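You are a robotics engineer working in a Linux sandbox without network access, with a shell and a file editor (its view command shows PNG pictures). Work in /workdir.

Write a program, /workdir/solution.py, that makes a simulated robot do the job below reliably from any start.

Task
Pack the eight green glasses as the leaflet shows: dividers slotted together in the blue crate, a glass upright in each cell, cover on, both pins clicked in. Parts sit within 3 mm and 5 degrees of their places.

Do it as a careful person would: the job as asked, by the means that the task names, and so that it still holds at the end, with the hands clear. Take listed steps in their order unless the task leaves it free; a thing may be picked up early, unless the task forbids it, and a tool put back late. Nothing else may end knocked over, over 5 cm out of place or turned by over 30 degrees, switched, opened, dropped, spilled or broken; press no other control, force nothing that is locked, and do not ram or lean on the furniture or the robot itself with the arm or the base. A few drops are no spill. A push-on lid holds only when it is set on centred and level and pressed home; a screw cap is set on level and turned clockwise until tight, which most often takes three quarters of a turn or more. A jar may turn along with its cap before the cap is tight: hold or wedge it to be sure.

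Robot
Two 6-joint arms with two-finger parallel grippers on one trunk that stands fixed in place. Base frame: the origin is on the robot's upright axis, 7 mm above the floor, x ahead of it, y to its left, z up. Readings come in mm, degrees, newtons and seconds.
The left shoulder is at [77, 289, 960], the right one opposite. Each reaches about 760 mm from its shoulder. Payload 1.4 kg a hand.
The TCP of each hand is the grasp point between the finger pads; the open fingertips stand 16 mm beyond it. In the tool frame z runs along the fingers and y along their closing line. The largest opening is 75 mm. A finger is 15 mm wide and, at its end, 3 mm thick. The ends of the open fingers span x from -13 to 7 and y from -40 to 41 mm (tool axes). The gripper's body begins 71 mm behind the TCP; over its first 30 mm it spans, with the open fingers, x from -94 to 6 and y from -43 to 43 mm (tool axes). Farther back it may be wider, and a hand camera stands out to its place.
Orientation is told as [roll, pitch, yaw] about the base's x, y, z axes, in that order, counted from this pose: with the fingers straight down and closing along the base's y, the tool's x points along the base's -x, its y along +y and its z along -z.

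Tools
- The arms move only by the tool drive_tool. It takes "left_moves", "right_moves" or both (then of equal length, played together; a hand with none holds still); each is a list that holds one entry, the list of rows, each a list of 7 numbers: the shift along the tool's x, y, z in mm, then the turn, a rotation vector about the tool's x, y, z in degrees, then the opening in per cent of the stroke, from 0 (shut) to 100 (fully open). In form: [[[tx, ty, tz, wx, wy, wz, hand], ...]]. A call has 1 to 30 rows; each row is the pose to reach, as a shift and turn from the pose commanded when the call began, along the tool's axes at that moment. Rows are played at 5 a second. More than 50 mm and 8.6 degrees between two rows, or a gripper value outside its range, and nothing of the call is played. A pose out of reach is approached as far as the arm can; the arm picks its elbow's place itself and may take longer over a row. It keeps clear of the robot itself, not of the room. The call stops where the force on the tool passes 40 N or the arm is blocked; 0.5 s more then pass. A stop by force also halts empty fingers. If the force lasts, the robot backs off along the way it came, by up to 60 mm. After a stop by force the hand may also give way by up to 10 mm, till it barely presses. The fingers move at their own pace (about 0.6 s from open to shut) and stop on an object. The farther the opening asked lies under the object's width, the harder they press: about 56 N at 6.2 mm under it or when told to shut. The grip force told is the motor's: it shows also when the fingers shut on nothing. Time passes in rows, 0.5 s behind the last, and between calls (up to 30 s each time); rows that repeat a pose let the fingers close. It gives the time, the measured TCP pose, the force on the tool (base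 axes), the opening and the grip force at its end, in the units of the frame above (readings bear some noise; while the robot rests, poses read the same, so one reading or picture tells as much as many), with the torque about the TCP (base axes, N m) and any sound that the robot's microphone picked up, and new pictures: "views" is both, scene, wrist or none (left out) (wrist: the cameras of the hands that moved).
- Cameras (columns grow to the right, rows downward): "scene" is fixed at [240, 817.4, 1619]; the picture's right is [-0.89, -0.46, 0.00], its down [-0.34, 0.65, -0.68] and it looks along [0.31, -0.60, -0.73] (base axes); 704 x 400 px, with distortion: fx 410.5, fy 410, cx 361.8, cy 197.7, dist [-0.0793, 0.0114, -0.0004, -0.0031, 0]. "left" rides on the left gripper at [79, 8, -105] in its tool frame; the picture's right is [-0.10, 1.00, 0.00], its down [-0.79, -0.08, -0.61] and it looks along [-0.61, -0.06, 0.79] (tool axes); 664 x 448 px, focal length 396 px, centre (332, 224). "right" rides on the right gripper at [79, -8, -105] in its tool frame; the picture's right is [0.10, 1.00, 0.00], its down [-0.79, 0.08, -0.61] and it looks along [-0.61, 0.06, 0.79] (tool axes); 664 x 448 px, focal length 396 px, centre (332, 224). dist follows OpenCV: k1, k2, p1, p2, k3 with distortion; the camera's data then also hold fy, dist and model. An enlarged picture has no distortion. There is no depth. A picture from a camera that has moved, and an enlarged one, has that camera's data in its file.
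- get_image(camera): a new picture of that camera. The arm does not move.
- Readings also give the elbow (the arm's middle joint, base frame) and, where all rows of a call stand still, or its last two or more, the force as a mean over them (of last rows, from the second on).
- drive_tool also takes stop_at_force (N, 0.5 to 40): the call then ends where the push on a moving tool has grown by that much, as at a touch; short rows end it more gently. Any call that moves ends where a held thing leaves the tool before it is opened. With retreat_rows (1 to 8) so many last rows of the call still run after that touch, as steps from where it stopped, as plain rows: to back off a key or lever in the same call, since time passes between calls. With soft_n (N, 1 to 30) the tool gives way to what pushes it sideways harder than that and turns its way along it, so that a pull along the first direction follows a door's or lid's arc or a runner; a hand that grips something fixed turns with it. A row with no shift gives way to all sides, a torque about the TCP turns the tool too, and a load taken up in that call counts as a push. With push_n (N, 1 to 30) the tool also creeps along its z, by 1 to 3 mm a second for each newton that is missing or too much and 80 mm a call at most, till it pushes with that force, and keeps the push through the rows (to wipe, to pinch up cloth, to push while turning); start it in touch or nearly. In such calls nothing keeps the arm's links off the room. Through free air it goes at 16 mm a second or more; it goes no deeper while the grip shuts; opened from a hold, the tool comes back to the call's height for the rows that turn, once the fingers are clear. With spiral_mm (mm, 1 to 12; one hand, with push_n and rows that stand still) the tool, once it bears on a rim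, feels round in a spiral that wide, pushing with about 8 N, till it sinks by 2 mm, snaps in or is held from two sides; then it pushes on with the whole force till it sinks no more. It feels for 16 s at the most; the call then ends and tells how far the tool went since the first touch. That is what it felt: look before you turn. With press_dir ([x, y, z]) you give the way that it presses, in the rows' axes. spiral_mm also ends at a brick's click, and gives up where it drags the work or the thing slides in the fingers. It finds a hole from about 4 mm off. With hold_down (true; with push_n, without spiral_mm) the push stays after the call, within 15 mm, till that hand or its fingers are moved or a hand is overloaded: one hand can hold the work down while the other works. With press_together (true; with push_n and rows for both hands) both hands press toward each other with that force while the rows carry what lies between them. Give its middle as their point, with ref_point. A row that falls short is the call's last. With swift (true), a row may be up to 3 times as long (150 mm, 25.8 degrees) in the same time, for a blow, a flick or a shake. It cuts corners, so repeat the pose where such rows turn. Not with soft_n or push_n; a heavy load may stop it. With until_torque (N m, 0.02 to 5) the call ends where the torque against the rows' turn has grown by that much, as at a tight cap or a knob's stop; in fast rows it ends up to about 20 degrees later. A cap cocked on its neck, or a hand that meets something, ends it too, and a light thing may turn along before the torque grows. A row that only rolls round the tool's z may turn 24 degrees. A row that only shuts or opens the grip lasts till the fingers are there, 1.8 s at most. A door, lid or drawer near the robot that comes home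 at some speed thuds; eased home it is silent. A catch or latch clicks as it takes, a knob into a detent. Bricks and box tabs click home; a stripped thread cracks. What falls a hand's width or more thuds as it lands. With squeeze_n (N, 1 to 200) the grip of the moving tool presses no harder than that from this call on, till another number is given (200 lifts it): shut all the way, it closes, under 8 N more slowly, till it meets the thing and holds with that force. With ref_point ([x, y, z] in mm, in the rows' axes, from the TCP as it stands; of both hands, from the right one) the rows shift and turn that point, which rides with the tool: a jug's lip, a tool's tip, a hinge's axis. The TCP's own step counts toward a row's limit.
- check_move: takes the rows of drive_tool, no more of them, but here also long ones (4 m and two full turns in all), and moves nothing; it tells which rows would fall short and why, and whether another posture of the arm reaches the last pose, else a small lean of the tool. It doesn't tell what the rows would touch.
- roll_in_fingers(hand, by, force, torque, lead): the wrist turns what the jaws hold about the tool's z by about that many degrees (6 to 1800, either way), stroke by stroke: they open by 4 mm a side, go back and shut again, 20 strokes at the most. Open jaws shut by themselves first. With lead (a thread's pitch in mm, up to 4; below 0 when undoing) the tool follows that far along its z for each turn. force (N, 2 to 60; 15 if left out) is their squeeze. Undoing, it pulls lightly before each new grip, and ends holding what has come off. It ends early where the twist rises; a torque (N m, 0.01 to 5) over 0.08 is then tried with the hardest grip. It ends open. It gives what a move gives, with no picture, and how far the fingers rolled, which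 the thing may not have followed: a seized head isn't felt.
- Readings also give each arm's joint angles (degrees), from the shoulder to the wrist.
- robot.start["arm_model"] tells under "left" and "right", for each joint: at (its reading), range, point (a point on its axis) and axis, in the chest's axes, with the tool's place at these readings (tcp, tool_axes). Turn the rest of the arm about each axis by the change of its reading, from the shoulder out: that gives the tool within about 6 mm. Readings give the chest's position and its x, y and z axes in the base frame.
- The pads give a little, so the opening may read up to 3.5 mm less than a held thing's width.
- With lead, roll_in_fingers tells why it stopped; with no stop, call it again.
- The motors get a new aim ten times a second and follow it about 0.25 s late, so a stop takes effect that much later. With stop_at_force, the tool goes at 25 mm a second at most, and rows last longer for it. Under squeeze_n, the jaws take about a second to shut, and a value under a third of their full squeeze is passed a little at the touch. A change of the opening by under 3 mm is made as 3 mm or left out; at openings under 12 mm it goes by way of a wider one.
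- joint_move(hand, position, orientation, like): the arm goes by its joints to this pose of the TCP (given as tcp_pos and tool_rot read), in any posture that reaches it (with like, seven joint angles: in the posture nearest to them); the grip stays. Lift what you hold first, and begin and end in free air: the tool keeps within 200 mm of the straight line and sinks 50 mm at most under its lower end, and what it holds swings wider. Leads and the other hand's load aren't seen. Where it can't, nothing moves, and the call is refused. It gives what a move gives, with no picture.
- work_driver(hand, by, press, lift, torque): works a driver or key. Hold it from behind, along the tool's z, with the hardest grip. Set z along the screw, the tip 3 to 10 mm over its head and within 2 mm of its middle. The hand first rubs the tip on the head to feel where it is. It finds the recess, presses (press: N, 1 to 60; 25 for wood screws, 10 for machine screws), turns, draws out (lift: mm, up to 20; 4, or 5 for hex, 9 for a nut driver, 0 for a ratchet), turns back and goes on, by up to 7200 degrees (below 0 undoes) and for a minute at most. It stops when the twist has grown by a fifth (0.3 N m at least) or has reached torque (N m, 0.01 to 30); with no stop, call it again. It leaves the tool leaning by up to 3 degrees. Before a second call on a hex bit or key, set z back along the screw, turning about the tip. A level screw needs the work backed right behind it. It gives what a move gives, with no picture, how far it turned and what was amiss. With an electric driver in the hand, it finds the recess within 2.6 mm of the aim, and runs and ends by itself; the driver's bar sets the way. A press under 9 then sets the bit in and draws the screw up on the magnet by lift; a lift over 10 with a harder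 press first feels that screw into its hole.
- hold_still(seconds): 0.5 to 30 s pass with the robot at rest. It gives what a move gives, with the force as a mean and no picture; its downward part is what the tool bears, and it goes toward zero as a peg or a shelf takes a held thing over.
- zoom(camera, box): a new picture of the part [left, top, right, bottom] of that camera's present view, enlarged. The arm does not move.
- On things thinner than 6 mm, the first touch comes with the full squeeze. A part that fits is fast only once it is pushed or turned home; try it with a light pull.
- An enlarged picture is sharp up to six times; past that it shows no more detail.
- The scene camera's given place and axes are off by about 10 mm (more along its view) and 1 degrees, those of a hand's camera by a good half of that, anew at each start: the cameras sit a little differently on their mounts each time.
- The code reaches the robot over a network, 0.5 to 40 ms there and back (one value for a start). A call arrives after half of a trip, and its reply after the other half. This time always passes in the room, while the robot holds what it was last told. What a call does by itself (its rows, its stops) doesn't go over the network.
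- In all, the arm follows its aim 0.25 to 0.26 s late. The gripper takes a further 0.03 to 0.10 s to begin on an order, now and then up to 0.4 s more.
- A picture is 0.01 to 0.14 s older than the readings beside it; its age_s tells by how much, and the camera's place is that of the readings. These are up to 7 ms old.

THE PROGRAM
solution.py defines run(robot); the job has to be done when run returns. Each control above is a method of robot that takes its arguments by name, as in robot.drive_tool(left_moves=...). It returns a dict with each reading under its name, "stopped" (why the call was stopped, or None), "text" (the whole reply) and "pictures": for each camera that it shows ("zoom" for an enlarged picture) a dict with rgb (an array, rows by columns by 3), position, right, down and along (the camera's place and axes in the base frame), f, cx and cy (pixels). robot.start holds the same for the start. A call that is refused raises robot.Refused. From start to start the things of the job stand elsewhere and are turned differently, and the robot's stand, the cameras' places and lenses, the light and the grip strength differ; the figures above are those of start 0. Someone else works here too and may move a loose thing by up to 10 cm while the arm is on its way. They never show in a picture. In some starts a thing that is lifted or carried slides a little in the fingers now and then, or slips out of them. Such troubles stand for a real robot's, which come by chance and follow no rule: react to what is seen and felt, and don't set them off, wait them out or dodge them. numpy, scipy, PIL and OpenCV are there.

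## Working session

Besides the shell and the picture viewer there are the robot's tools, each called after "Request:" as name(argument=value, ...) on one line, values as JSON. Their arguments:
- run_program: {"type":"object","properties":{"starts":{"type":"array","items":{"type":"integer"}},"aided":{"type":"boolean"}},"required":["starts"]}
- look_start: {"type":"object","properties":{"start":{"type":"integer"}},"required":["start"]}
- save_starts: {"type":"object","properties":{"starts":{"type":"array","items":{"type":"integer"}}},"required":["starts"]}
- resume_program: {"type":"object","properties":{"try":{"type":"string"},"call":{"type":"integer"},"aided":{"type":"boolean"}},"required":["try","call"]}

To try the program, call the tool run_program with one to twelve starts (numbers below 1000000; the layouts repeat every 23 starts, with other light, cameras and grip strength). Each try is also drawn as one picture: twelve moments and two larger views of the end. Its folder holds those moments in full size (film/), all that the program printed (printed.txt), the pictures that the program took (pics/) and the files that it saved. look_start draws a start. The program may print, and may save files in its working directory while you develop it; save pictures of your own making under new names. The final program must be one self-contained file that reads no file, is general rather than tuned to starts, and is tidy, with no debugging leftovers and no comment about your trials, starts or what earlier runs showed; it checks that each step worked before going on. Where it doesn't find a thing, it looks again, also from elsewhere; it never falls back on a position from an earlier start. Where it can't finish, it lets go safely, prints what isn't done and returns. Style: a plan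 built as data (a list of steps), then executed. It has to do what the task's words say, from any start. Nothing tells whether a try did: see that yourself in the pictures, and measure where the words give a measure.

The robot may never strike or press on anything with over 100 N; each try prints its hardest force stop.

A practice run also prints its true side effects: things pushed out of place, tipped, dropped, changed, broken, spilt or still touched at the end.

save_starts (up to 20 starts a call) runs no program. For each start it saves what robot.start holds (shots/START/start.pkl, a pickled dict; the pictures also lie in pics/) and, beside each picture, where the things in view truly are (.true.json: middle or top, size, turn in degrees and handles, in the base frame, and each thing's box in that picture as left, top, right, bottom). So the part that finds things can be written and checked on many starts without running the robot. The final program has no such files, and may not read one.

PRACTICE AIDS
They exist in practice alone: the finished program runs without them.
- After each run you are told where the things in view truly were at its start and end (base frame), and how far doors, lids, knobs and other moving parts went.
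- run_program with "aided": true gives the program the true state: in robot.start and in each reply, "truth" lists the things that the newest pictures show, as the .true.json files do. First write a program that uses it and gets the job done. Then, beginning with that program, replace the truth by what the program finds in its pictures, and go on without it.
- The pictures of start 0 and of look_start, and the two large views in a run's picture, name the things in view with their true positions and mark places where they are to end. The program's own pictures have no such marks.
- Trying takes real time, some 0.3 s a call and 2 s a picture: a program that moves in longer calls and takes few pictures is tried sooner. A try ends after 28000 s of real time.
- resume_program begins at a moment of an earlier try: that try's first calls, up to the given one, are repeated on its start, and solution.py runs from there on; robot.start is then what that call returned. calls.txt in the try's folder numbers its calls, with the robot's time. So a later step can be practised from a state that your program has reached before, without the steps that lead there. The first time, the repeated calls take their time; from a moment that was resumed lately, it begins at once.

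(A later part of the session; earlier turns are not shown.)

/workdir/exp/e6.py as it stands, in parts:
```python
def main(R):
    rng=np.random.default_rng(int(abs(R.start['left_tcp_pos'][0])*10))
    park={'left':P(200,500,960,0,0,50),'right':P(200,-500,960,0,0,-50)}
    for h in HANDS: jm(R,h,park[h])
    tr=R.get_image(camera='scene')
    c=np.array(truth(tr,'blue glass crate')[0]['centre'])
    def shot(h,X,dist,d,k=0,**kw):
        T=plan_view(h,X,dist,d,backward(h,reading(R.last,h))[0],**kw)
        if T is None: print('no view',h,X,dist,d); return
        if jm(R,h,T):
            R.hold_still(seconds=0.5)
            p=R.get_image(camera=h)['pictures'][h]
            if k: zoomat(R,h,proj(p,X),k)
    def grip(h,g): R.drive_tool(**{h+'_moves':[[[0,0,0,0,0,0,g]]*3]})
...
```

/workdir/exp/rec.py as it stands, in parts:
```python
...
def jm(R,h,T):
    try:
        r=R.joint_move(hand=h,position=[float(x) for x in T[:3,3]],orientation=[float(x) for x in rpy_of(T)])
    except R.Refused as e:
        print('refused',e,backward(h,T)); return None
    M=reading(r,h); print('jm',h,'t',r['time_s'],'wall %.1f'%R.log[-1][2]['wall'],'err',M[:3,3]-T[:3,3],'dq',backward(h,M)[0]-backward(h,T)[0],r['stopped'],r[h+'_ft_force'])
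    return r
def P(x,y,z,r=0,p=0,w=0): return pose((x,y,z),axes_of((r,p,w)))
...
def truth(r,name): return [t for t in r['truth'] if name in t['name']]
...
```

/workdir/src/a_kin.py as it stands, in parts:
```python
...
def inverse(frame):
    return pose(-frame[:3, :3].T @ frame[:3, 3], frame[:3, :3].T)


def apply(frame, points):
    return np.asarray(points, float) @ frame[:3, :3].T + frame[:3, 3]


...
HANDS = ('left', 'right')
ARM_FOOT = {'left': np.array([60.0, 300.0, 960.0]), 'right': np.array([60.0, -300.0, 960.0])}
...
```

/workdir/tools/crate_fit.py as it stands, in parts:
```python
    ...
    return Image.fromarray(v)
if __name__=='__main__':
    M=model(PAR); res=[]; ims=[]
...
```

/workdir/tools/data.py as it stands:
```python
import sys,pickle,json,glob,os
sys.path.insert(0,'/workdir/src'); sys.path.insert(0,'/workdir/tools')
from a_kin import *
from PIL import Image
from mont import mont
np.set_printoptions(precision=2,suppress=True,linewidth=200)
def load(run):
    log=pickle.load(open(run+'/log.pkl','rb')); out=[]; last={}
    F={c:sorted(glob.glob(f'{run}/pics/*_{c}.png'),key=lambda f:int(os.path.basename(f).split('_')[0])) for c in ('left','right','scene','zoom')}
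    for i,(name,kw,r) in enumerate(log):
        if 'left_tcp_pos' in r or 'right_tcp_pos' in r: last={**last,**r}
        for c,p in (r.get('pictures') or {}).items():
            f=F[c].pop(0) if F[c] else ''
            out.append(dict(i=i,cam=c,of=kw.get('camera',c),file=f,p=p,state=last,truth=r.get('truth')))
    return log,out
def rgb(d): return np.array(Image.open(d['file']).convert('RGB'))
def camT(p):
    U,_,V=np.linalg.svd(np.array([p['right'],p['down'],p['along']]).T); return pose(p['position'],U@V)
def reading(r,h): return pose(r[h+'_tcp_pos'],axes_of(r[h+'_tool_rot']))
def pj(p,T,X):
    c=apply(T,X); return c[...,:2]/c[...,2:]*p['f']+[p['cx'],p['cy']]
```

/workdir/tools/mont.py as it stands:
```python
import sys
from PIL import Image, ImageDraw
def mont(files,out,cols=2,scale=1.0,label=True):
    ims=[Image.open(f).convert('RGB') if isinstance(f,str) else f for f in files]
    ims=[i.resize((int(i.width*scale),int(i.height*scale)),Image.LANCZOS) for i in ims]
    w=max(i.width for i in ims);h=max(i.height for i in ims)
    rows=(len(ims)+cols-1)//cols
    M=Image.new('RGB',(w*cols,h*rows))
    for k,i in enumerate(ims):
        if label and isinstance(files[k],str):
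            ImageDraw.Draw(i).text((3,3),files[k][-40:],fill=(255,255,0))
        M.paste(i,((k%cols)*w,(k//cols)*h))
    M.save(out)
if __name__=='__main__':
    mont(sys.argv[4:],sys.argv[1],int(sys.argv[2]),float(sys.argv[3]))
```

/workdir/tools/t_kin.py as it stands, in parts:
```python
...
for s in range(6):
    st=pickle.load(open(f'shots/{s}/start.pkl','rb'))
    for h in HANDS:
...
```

View /workdir/view/a.png

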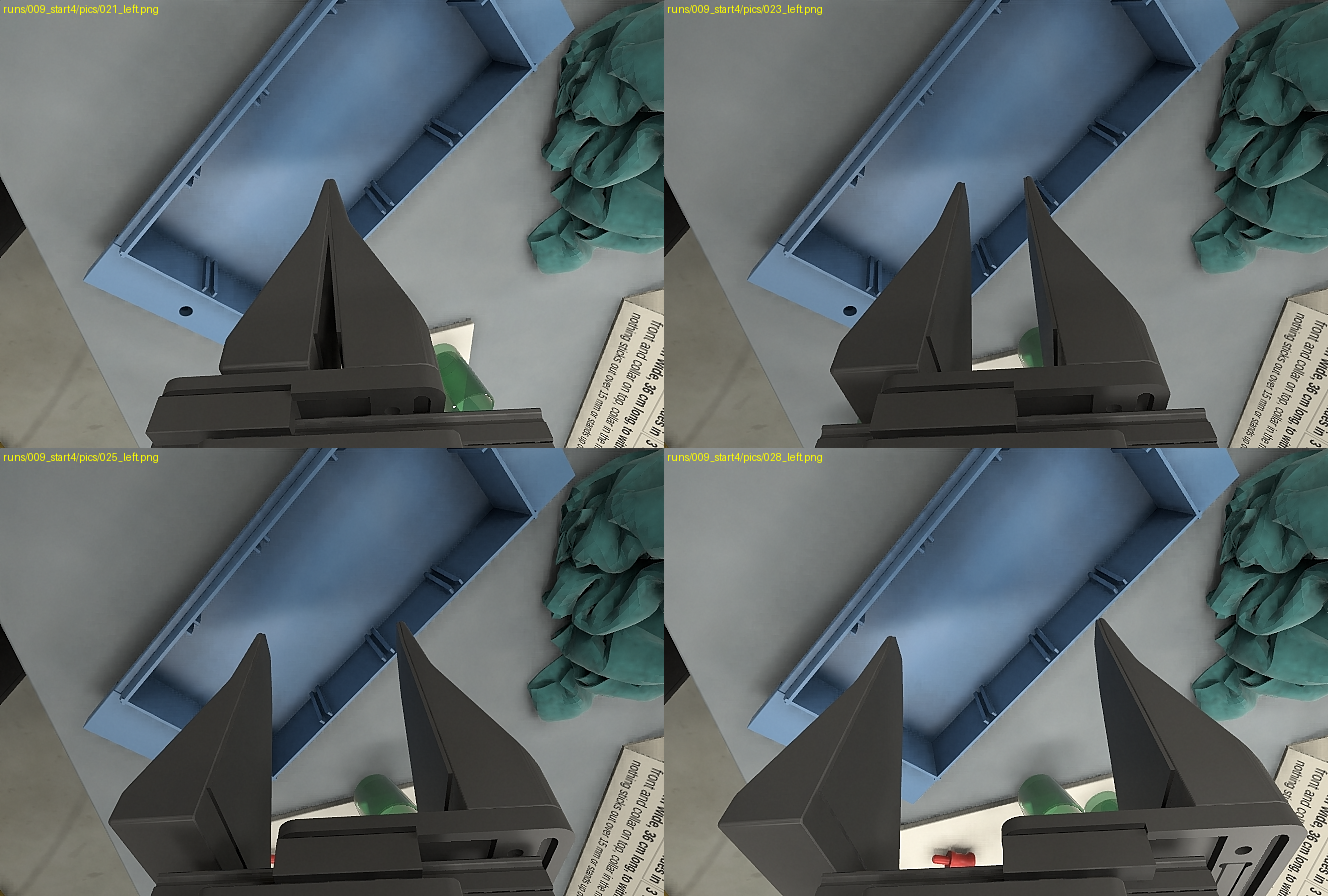

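View /workdir/view/b.png

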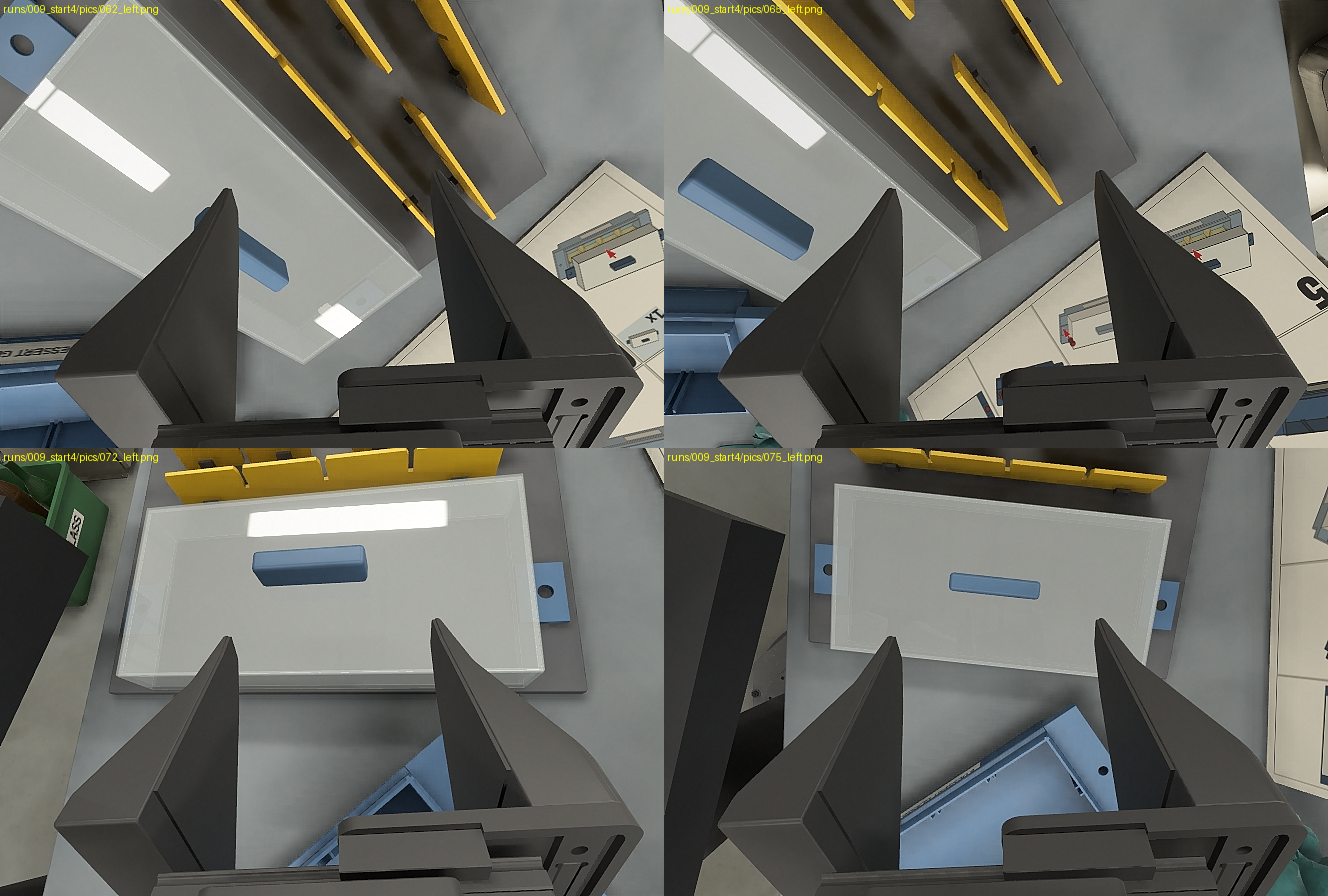

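```bash
cd /workdir && cat > tools/topmap.py <<'EOF'
from data import *
def topmap(s,k=.42):
    st=pickle.load(open(f'shots/{s}/start.pkl','rb')); p=st['pictures']['scene']
    tr=json.load(open(f'shots/{s}/pics/000_scene.true.json'))['things']
    z=[t for t in tr if 'blue glass' in t['name']][0]['foot_top_z'][0]
    W,H=int(1500*k),int(950*k)
    u,v=np.meshgrid(np.arange(W),np.arange(H)); X=np.stack([1000-v/k,750-u/k,np.full(u.shape,z)],-1)
    c=apply(inverse(camT(p)),X).reshape(-1,3)
    uv=cv2.projectPoints(c,np.zeros(3),np.zeros(3),np.array([[p['f'],0,p['cx']],[0,p.get('fy',p['f']),p['cy']],[0,0,1]]),np.array(p.get('dist',[0]*5),float))[0].reshape(H,W,2).astype(np.float32)
    im=cv2.remap(p['rgb'],uv[...,0],uv[...,1],cv2.INTER_CUBIC)
    f=lambda X:(int((750-X[1])*k),int((1000-X[0])*k))
    for h,col in (('left',(255,255,0)),('right',(255,0,255))):
        for r in (490,600): cv2.circle(im,f(ARM_FOOT[h]),int(r*k),col,1)
    cv2.putText(im,str(s),(5,20),0,.7,(255,0,0),2)
    return Image.fromarray(im)
if __name__=='__main__': mont([topmap(int(s)) for s in sys.argv[1:]],'view/a.png',2)
EOF
python tools/topmap.py 15 13 11 1 9 17
```

```text
(no output)
```

View /workdir/view/a.png

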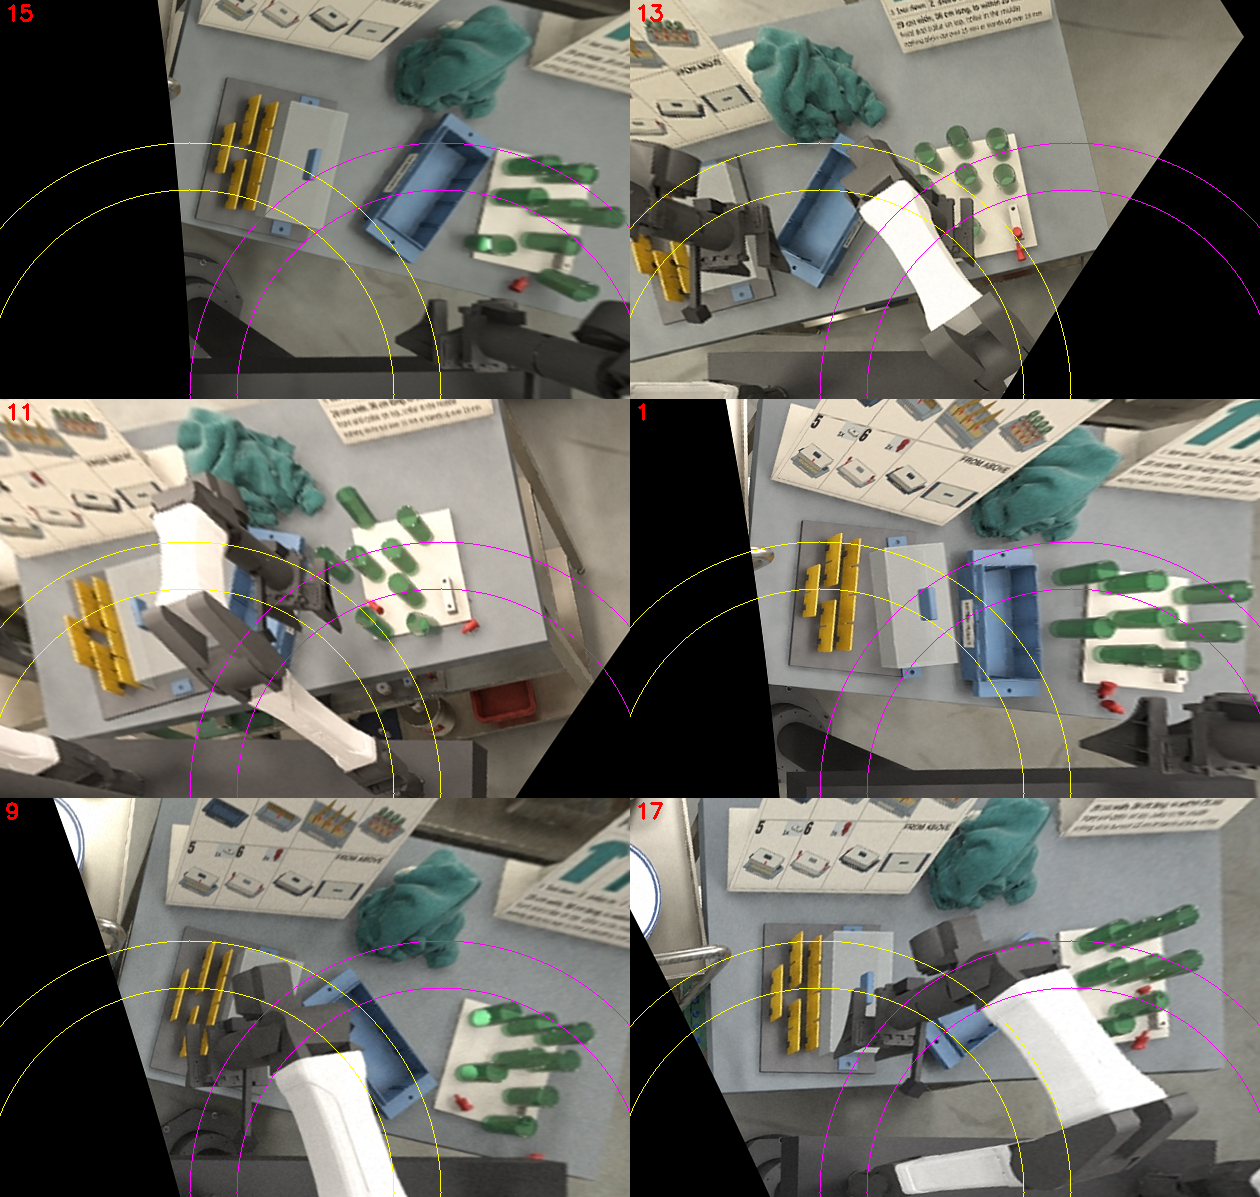

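```bash
cd /workdir && cat > exp/e7.py <<'EOF'
def main(R):
    park={'left':P(200,500,960,0,0,50),'right':P(200,-500,960,0,0,-50)}
    for h in HANDS: jm(R,h,park[h])
    c=np.array(truth(R.get_image(camera='scene'),'blue glass crate')[0]['centre'])
    jm(R,'left',P(c[0]-75,c[1],c[2]+120,0,0,0))
    R.drive_tool(left_moves=[[[0,0,z,0,0,0,0] for z in (0,0,30,60,80,100,108)]])
    R.drive_tool(left_moves=[[[0,-y,0,0,0,0,0] for y in range(10,190,10)]])
    R.drive_tool(left_moves=[[[0,15,-z,0,0,0,0] for z in (0,30,60,100,140)]])
    jm(R,'left',park['left'])
EOF
cat src/a_kin.py exp/rec.py exp/e7.py > solution.py; P=runs/009_start4/pics; Q=runs/009_start6/pics; ls $Q | grep png | tail -12 | tr '\n' ' '; python tools/mont.py view/b.png 2 1.0 $P/125_right.png $P/135_right.png $P/139_right.png $(ls $Q/*right.png | tail -5 | head -1) $P/150_zoom.png $P/154_zoom.png
```

```text
133_right.png 137_right.png 140_right.png 144_right.png 147_right.png 150_right.png 154_right.png 157_right.png 158_zoom.png 161_right.png 162_zoom.png 165_scene.png 
```

Request:
run_program(starts=[2], aided=true)

```text
start 2: the program ran to its end; ended at 13 s after 8 calls; force stops 0; side effects: none; picture: runs/010_start2/film.png
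truly, at the start (base frame, mm): blue glass crate middle [444.0, 17.0, 768.0], turned 1.0 degrees; long divider middle [444.0, 423.0, 773.0], turned 7.0 degrees; short divider middle [514.0, 473.0, 773.0], turned 7.0 degrees; short divider middle [365.0, 456.0, 773.0], turned 7.0 degrees; short divider middle [435.0, 507.0, 773.0], turned 7.0 degrees; green dessert glass middle [516.0, -111.0, 778.0], turned -133.0 degrees; green dessert glass middle [584.0, -268.0, 786.0], turned -84.0 degrees; green dessert glass middle [629.0, -361.0, 786.0], turned 2.0 degrees; green dessert glass middle [501.0, -216.0, 786.0], turned -134.0 degrees; green dessert glass middle [517.0, -316.0, 786.0], turned 140.0 degrees; green dessert glass middle [343.0, -309.0, 783.0], turned -1.0 degrees; green dessert glass middle [386.0, -186.0, 786.0], turned 122.0 degrees; green dessert glass middle [425.0, -285.0, 786.0], turned -84.0 degrees; clear crate cover middle [455.0, 328.0, 786.0], turned 7.0 degrees; red locking pin middle [521.0, -380.0, 763.0], turned 12.0 degrees; red locking pin middle [441.0, -391.0, 763.0], turned -132.0 degrees
truly, at the end (base frame, mm): blue glass crate middle [437.0, -23.0, 768.0], turned 12.0 degrees; long divider middle [444.0, 423.0, 773.0], turned 7.0 degrees; short divider middle [514.0, 473.0, 773.0], turned 7.0 degrees; short divider middle [365.0, 456.0, 773.0], turned 7.0 degrees; short divider middle [435.0, 507.0, 773.0], turned 7.0 degrees; green dessert glass middle [584.0, -268.0, 786.0], turned -84.0 degrees; green dessert glass middle [629.0, -361.0, 786.0], turned 2.0 degrees; green dessert glass middle [501.0, -216.0, 786.0], turned -134.0 degrees; green dessert glass middle [517.0, -316.0, 786.0], turned 140.0 degrees; green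 dessert glass middle [343.0, -309.0, 783.0], turned -1.0 degrees; green dessert glass middle [386.0, -186.0, 786.0], turned 122.0 degrees; green dessert glass middle [425.0, -285.0, 786.0], turned -84.0 degrees; clear crate cover middle [455.0, 328.0, 786.0], turned 7.0 degrees; red locking pin middle [521.0, -380.0, 763.0], turned 12.0 degrees; red locking pin middle [441.0, -391.0, 763.0], turned -132.0 degrees; divider board middle [448.0, 393.0, 755.0], turned -83.0 degrees
```

View /workdir/view/b.png

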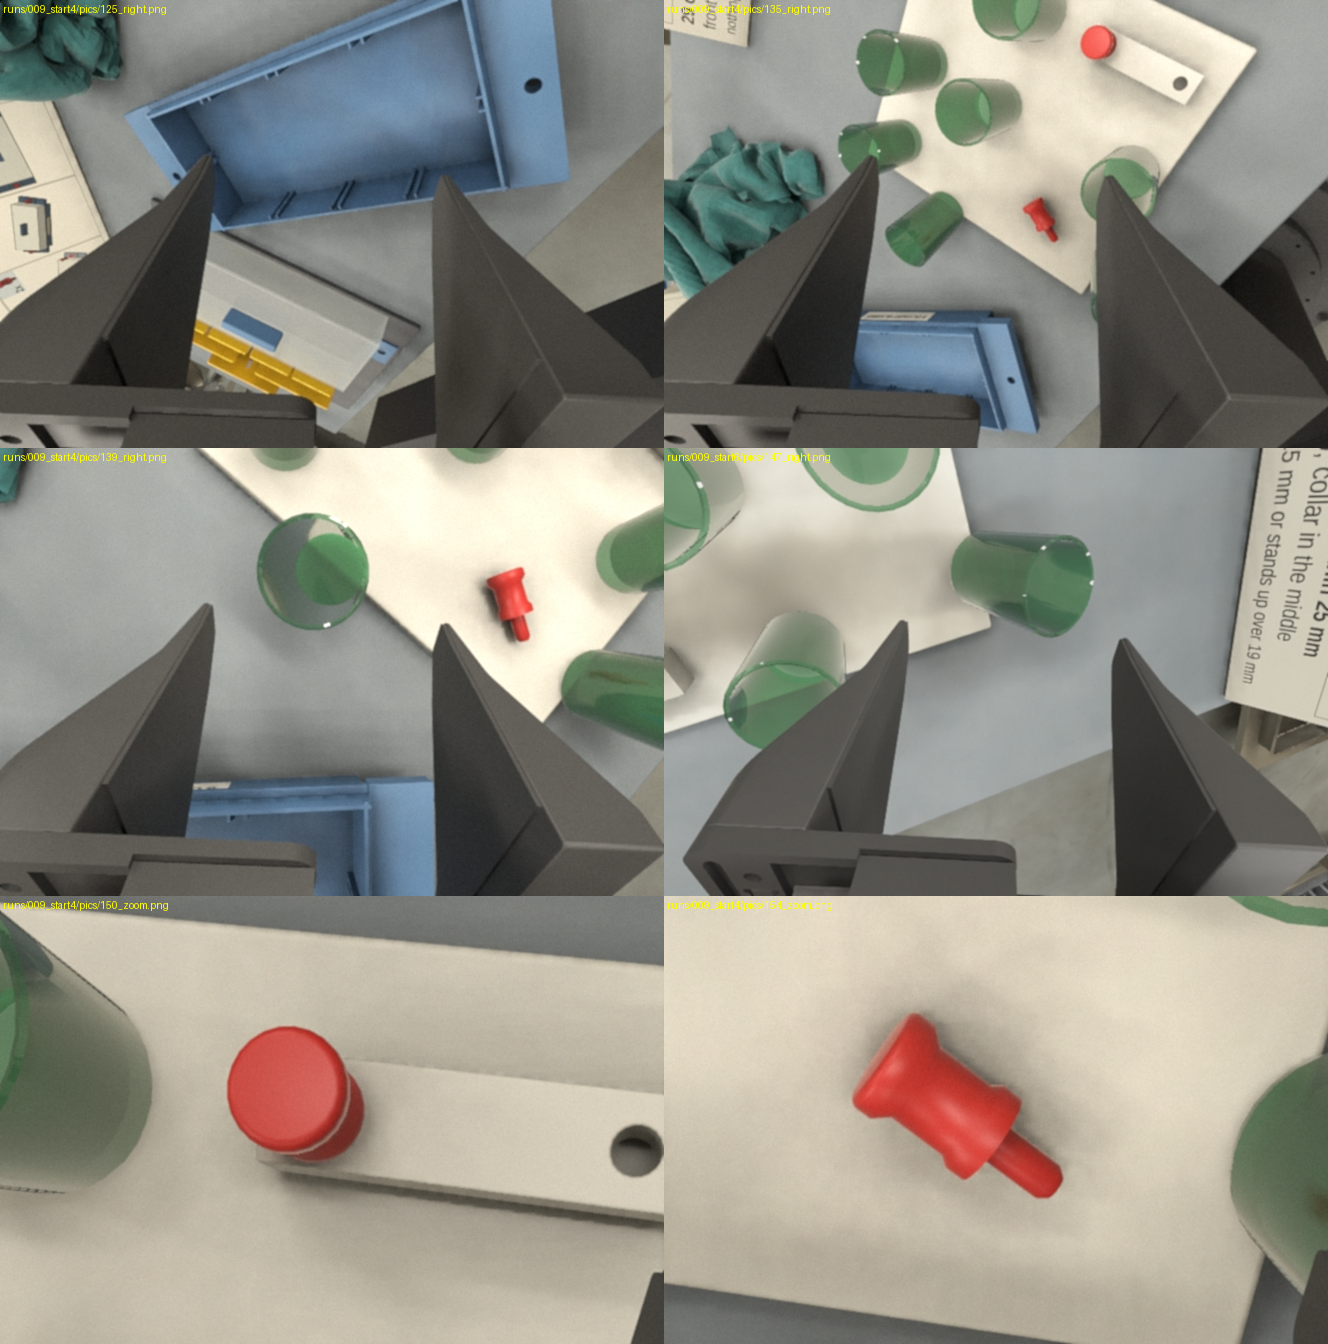

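```bash
cd /workdir && cat > exp/e7.py <<'EOF'
def main(R):
    park={'left':P(200,500,960,0,0,50),'right':P(200,-500,960,0,0,-50)}
    for h in HANDS: jm(R,h,park[h])
    c=np.array(truth(R.get_image(camera='scene'),'blue glass crate')[0]['centre'])
    jm(R,'left',P(c[0],c[1]+80,c[2]+120,0,0,0))
    R.drive_tool(left_moves=[[[0,0,z,0,0,0,0] for z in (0,0,30,60,80,100,108)]])
    R.drive_tool(left_moves=[[[-y,-y*.3,0,0,0,0,0] for y in range(10,170,10)]])
    R.drive_tool(left_moves=[[[35,0,-z,0,0,0,0] for z in (0,30,60,100,140)]])
    jm(R,'left',park['left'])
EOF
cat src/a_kin.py exp/rec.py exp/e7.py > solution.py
```

```text
(no output)
```

Request:
run_program(starts=[3], aided=true)

```text
start 3: the program ran to its end; ended at 13 s after 8 calls; force stops 0; side effects: none; picture: runs/011_start3/film.png
truly, at the start (base frame, mm): blue glass crate middle [387.0, 21.0, 766.0], turned 82.0 degrees; long divider middle [383.0, 391.0, 771.0], turned 7.0 degrees; short divider middle [453.0, 442.0, 771.0], turned 7.0 degrees; short divider middle [304.0, 425.0, 771.0], turned 7.0 degrees; short divider middle [374.0, 475.0, 771.0], turned 7.0 degrees; green dessert glass middle [551.0, -202.0, 784.0], turned -85.0 degrees; green dessert glass middle [576.0, -270.0, 784.0], turned 175.0 degrees; green dessert glass middle [619.0, -353.0, 780.0], turned -62.0 degrees; green dessert glass middle [471.0, -209.0, 784.0], turned -85.0 degrees; green dessert glass middle [477.0, -288.0, 784.0], turned -85.0 degrees; green dessert glass middle [484.0, -368.0, 784.0], turned -85.0 degrees; green dessert glass middle [391.0, -215.0, 784.0], turned -85.0 degrees; green dessert glass middle [358.0, -302.0, 784.0], turned -29.0 degrees; clear crate cover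 middle [394.0, 296.0, 783.0], turned 7.0 degrees; red locking pin middle [550.0, -349.0, 760.0], turned 12.0 degrees; red locking pin middle [348.0, -406.0, 760.0], turned -136.0 degrees
truly, at the end (base frame, mm): blue glass crate middle [420.0, 26.0, 766.0], turned 69.0 degrees; long divider middle [383.0, 391.0, 771.0], turned 7.0 degrees; short divider middle [453.0, 442.0, 771.0], turned 7.0 degrees; short divider middle [304.0, 425.0, 771.0], turned 7.0 degrees; short divider middle [374.0, 475.0, 771.0], turned 7.0 degrees; green dessert glass middle [551.0, -202.0, 784.0], turned -85.0 degrees; green dessert glass middle [576.0, -270.0, 784.0], turned 175.0 degrees; green dessert glass middle [619.0, -353.0, 780.0], turned -62.0 degrees; green dessert glass middle [471.0, -209.0, 784.0], turned -85.0 degrees; green dessert glass middle [477.0, -288.0, 784.0], turned -85.0 degrees; green dessert glass middle [484.0, -368.0, 784.0], turned -85.0 degrees; green dessert glass middle [391.0, -215.0, 784.0], turned -85.0 degrees; green dessert glass middle [358.0, -302.0, 784.0], turned -29.0 degrees; clear crate cover middle [394.0, 296.0, 783.0], turned 7.0 degrees; red locking pin middle [348.0, -406.0, 760.0], turned -136.0 degrees; divider board middle [387.0, 362.0, 753.0], turned -83.0 degrees
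```

```bash
cd /workdir && python -c "
import pickle
for n,kw,r in pickle.load(open('runs/011_start3/log.pkl','rb')):
    if 'left_tcp_pos' in r: print(n,r['left_tcp_pos'],r['left_tool_rot'],r['left_ft_force'],r.get('stopped'))
"; python tools/mont.py view/a.png 3 0.7 $(ls runs/011_start3/film/* | sed -n '5,10p')
```

```text
start [296.4, 402.3, 971.7] [0.7, 0.5, 0.0] [-0.5, 0.8, -0.7] None
joint_move [200.6, 501.0, 960.5] [0.5, 0.0, 49.4] [1.5, 2.1, 0.4] None
joint_move [200.3, 501.3, 960.4] [0.3, 0.0, 49.5] [0.7, 0.9, 0.4] None
joint_move [388.9, 100.4, 888.0] [-0.5, -0.5, 0.0] [2.4, -1.6, 0.8] None
drive_tool [387.8, 99.1, 780.9] [-0.2, -0.2, -0.1] [-3.5, 2.2, 1.4] None
drive_tool [487.9, 73.6, 785.6] [0.9, 1.7, -0.2] [-4.0, 2.1, 2.1] None
drive_tool [478.9, 61.4, 897.7] [-2.5, -4.8, 0.1] [7.3, -3.3, -0.5] None
joint_move [202.0, 504.5, 963.0] [0.8, -0.5, 49.8] [3.9, 4.1, 2.1] None
```

View /workdir/view/a.png

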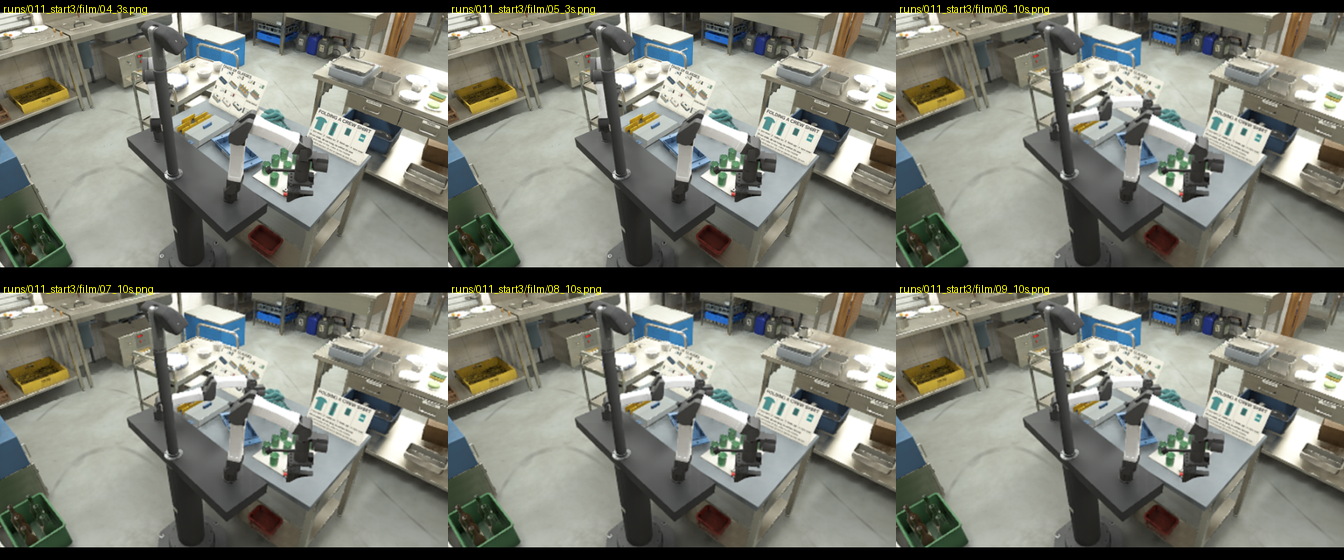

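```bash
cd /workdir && cat > exp/e7.py <<'EOF'
def main(R):
    park={'left':P(200,500,960,0,0,50),'right':P(200,-500,960,0,0,-50)}
    for h in HANDS: jm(R,h,park[h])
    c=np.array(truth(R.get_image(camera='scene'),'blue glass crate')[0]['centre'])
    jm(R,'left',P(c[0]-60,c[1]-30,c[2]+120,0,0,0))
    R.drive_tool(left_moves=[[[0,0,z,0,0,0,0] for z in (0,0,30,60,80,100,108)]])
    R.drive_tool(left_moves=[[[-y*.3,-y,0,0,0,0,0] for y in range(10,170,10)]])
    R.drive_tool(left_moves=[[[0,25,-z,0,0,0,0] for z in (0,30,60,100,140)]])
    jm(R,'left',park['left'])
EOF
cat src/a_kin.py exp/rec.py exp/e7.py > solution.py
```

```text
(no output)
```

Request:
run_program(starts=[8], aided=true)

```text
start 8: the program ran to its end; ended at 14 s after 8 calls; force stops 0; side effects: none; picture: runs/012_start8/film.png
truly, at the start (base frame, mm): blue glass crate middle [398.0, 163.0, 763.0], turned 7.0 degrees; long divider middle [318.0, 538.0, 768.0], turned 11.0 degrees; short divider middle [383.0, 594.0, 768.0], turned 11.0 degrees; short divider middle [236.0, 565.0, 768.0], turned 11.0 degrees; short divider middle [302.0, 621.0, 768.0], turned 11.0 degrees; green dessert glass middle [554.0, -34.0, 782.0], turned -75.0 degrees; green dessert glass middle [574.0, -111.0, 782.0], turned -75.0 degrees; green dessert glass middle [563.0, -222.0, 782.0], turned 131.0 degrees; green dessert glass middle [476.0, -54.0, 782.0], turned -75.0 degrees; green dessert glass middle [497.0, -131.0, 782.0], turned -75.0 degrees; green dessert glass middle [427.0, -146.0, 782.0], turned -39.0 degrees; green dessert glass middle [399.0, -74.0, 782.0], turned -75.0 degrees; green dessert glass middle [333.0, -150.0, 779.0], turned -106.0 degrees; clear crate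 cover middle [337.0, 444.0, 781.0], turned 11.0 degrees; red locking pin middle [496.0, -237.0, 758.0], turned -58.0 degrees; red locking pin middle [323.0, -80.0, 756.0], turned -140.0 degrees
truly, at the end (base frame, mm): blue glass crate middle [401.0, 66.0, 763.0], turned 32.0 degrees; long divider middle [318.0, 538.0, 768.0], turned 11.0 degrees; short divider middle [383.0, 594.0, 768.0], turned 11.0 degrees; short divider middle [236.0, 565.0, 768.0], turned 11.0 degrees; short divider middle [302.0, 621.0, 768.0], turned 11.0 degrees; green dessert glass middle [554.0, -34.0, 782.0], turned -75.0 degrees; green dessert glass middle [574.0, -111.0, 782.0], turned -75.0 degrees; green dessert glass middle [564.0, -222.0, 782.0], turned 131.0 degrees; green dessert glass middle [476.0, -54.0, 782.0], turned -75.0 degrees; green dessert glass middle [497.0, -132.0, 782.0], turned -75.0 degrees; green dessert glass middle [427.0, -146.0, 782.0], turned -39.0 degrees; green dessert glass middle [399.0, -75.0, 782.0], turned -75.0 degrees; green dessert glass middle [333.0, -151.0, 779.0], turned -106.0 degrees; clear crate cover middle [337.0, 444.0, 781.0], turned 11.0 degrees; red locking pin middle [497.0, -238.0, 758.0], turned -58.0 degrees; divider board middle [324.0, 509.0, 750.0], turned -79.0 degrees
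```

```bash
cd /workdir
cat > tools/col.py <<'EOF'
from data import *
def feats(im):
    f=im.astype(np.float32); g=np.median(f[432:446,240:420].reshape(-1,3),0); f=f*(g.mean()/g)
    f=cv2.GaussianBlur(f,(0,0),.7); L=np.log(f+10)
    return L[...,2]-L[...,0], L[...,1]-(L[...,0]+L[...,2])/2, g
if __name__=='__main__':
    ims=[]
    for s,k in ((4,-8),(6,-7),(7,-6),(11,-8),(1,-4),(14,-7)):
        fs=sorted(glob.glob(f'runs/009_start{s}/pics/*right.png')); im=np.array(Image.open(fs[k]).convert('RGB'))
        u,v,g=feats(im); print(s,g)
        ims+=[Image.fromarray(im[:330]),Image.fromarray(np.clip(v[:330]*400+30,0,255).astype(np.uint8)).convert('RGB')]
    mont(ims[:8],'view/a.png',2)
EOF
python tools/col.py
```

```text
4 [122. 122. 111.]
6 [99. 98. 94.]
7 [105. 101.  97.]
11 [121. 112. 104.]
1 [156. 166. 169.]
14 [66. 64. 60.]
```

View /workdir/view/a.png

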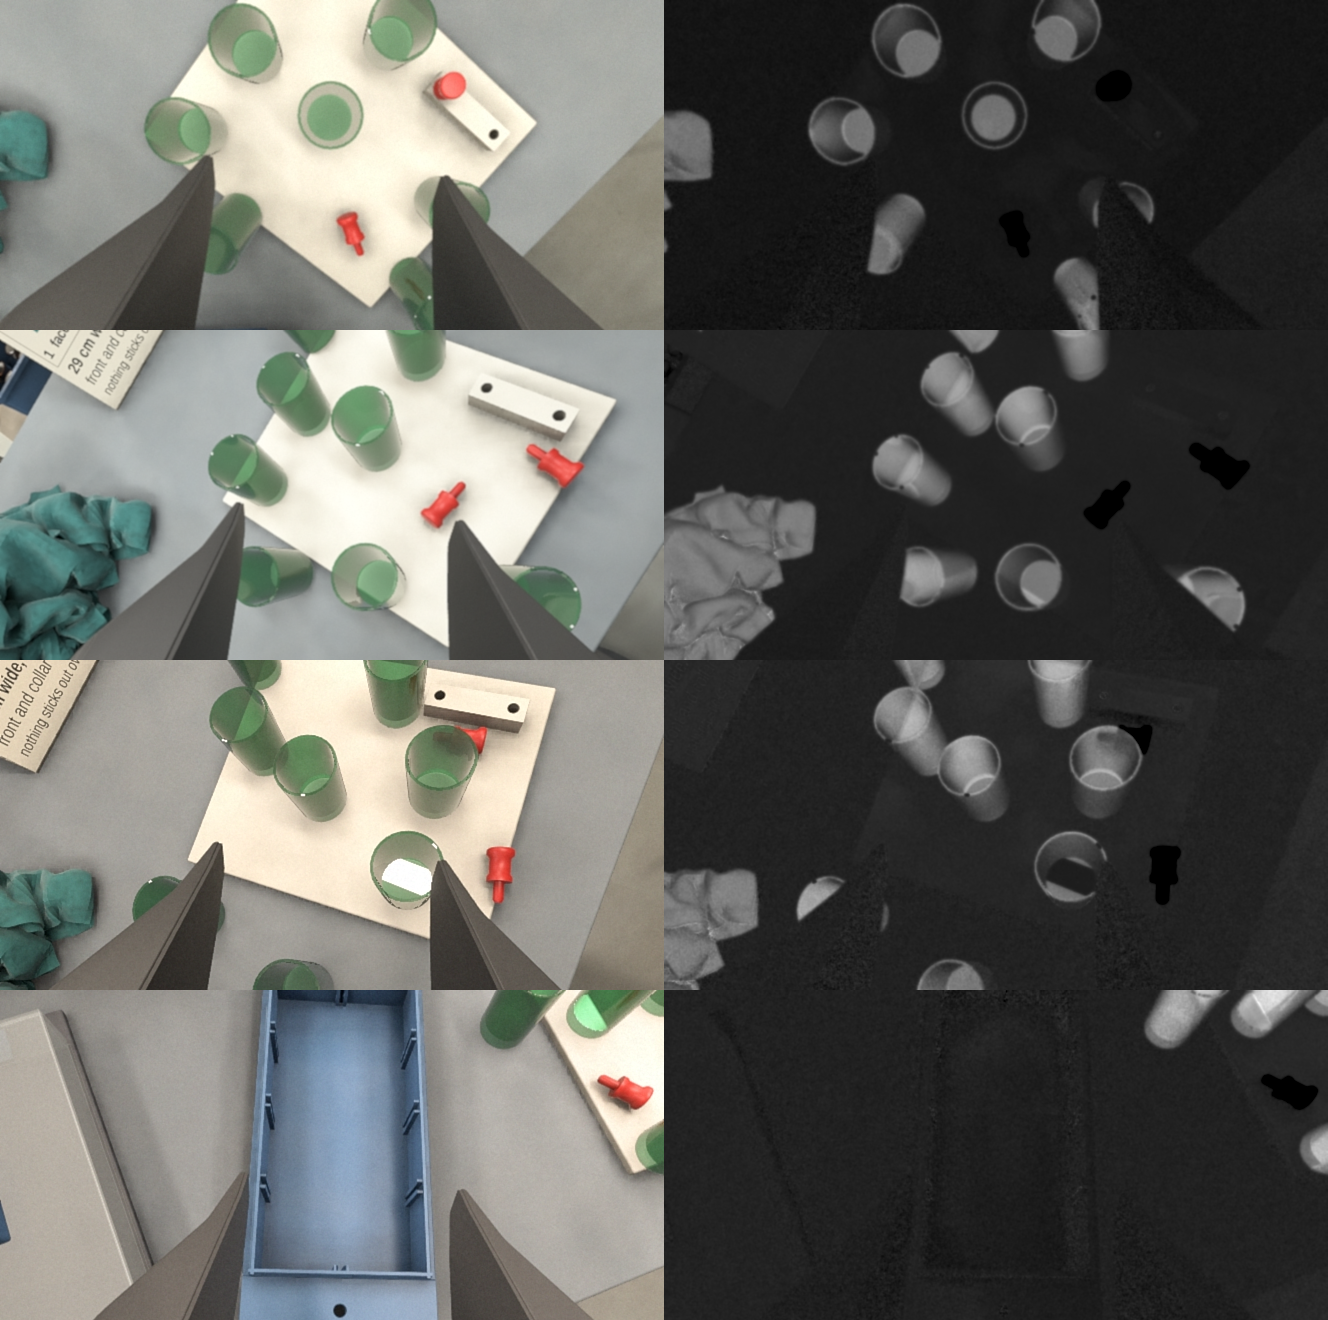

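```bash
cd /workdir && cat > tools/crop.py <<'EOF'
from data import *
def crop(f,box,k,gain=1,step=10):
    im=np.array(Image.open(f).convert('RGB')) if isinstance(f,str) else f
    l,t,r,b=box; v=cv2.resize(np.clip(im[t:b,l:r]*float(gain),0,255).astype(np.uint8),None,fx=k,fy=k,interpolation=cv2.INTER_CUBIC)
    for x in range((l+step-1)//step*step,r,step):
        X=int((x-l+.5)*k); cv2.putText(v,str(x),(X-12,10),0,.35,(255,255,0),1)
        for y in range((t+step-1)//step*step,b,step):
            Y=int((y-t+.5)*k); v[Y-1:Y+1,X-1:X+1]=(255,0,0); cv2.putText(v,str(y),(0,Y+4),0,.35,(255,255,0),1)
    return Image.fromarray(v)
EOF
python - <<'EOF'
import sys; sys.path.insert(0,'tools')
from crop import *
log,ds=load('runs/009_start4')
for d in ds:
    if d['cam']=='left' and d['file'][-12:-9] in('021','023','025','028'): print(d['file'],d['state']['left_gripper_width'])
f='runs/009_start4/pics/075_left.png'
mont([crop(f,(40,175,260,447),3,1.6,20),crop(f,(420,160,640,432),3,1.6,20),crop(f,(195,180,250,230),12,1.6,5),crop(f,(420,163,475,213),12,1.6,5)],'view/a.png',2)
EOF
```

```text
runs/009_start4/pics/021_left.png 0.0
runs/009_start4/pics/023_left.png 22.0
runs/009_start4/pics/025_left.png 49.0
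runs/009_start4/pics/028_left.png 75.1
```

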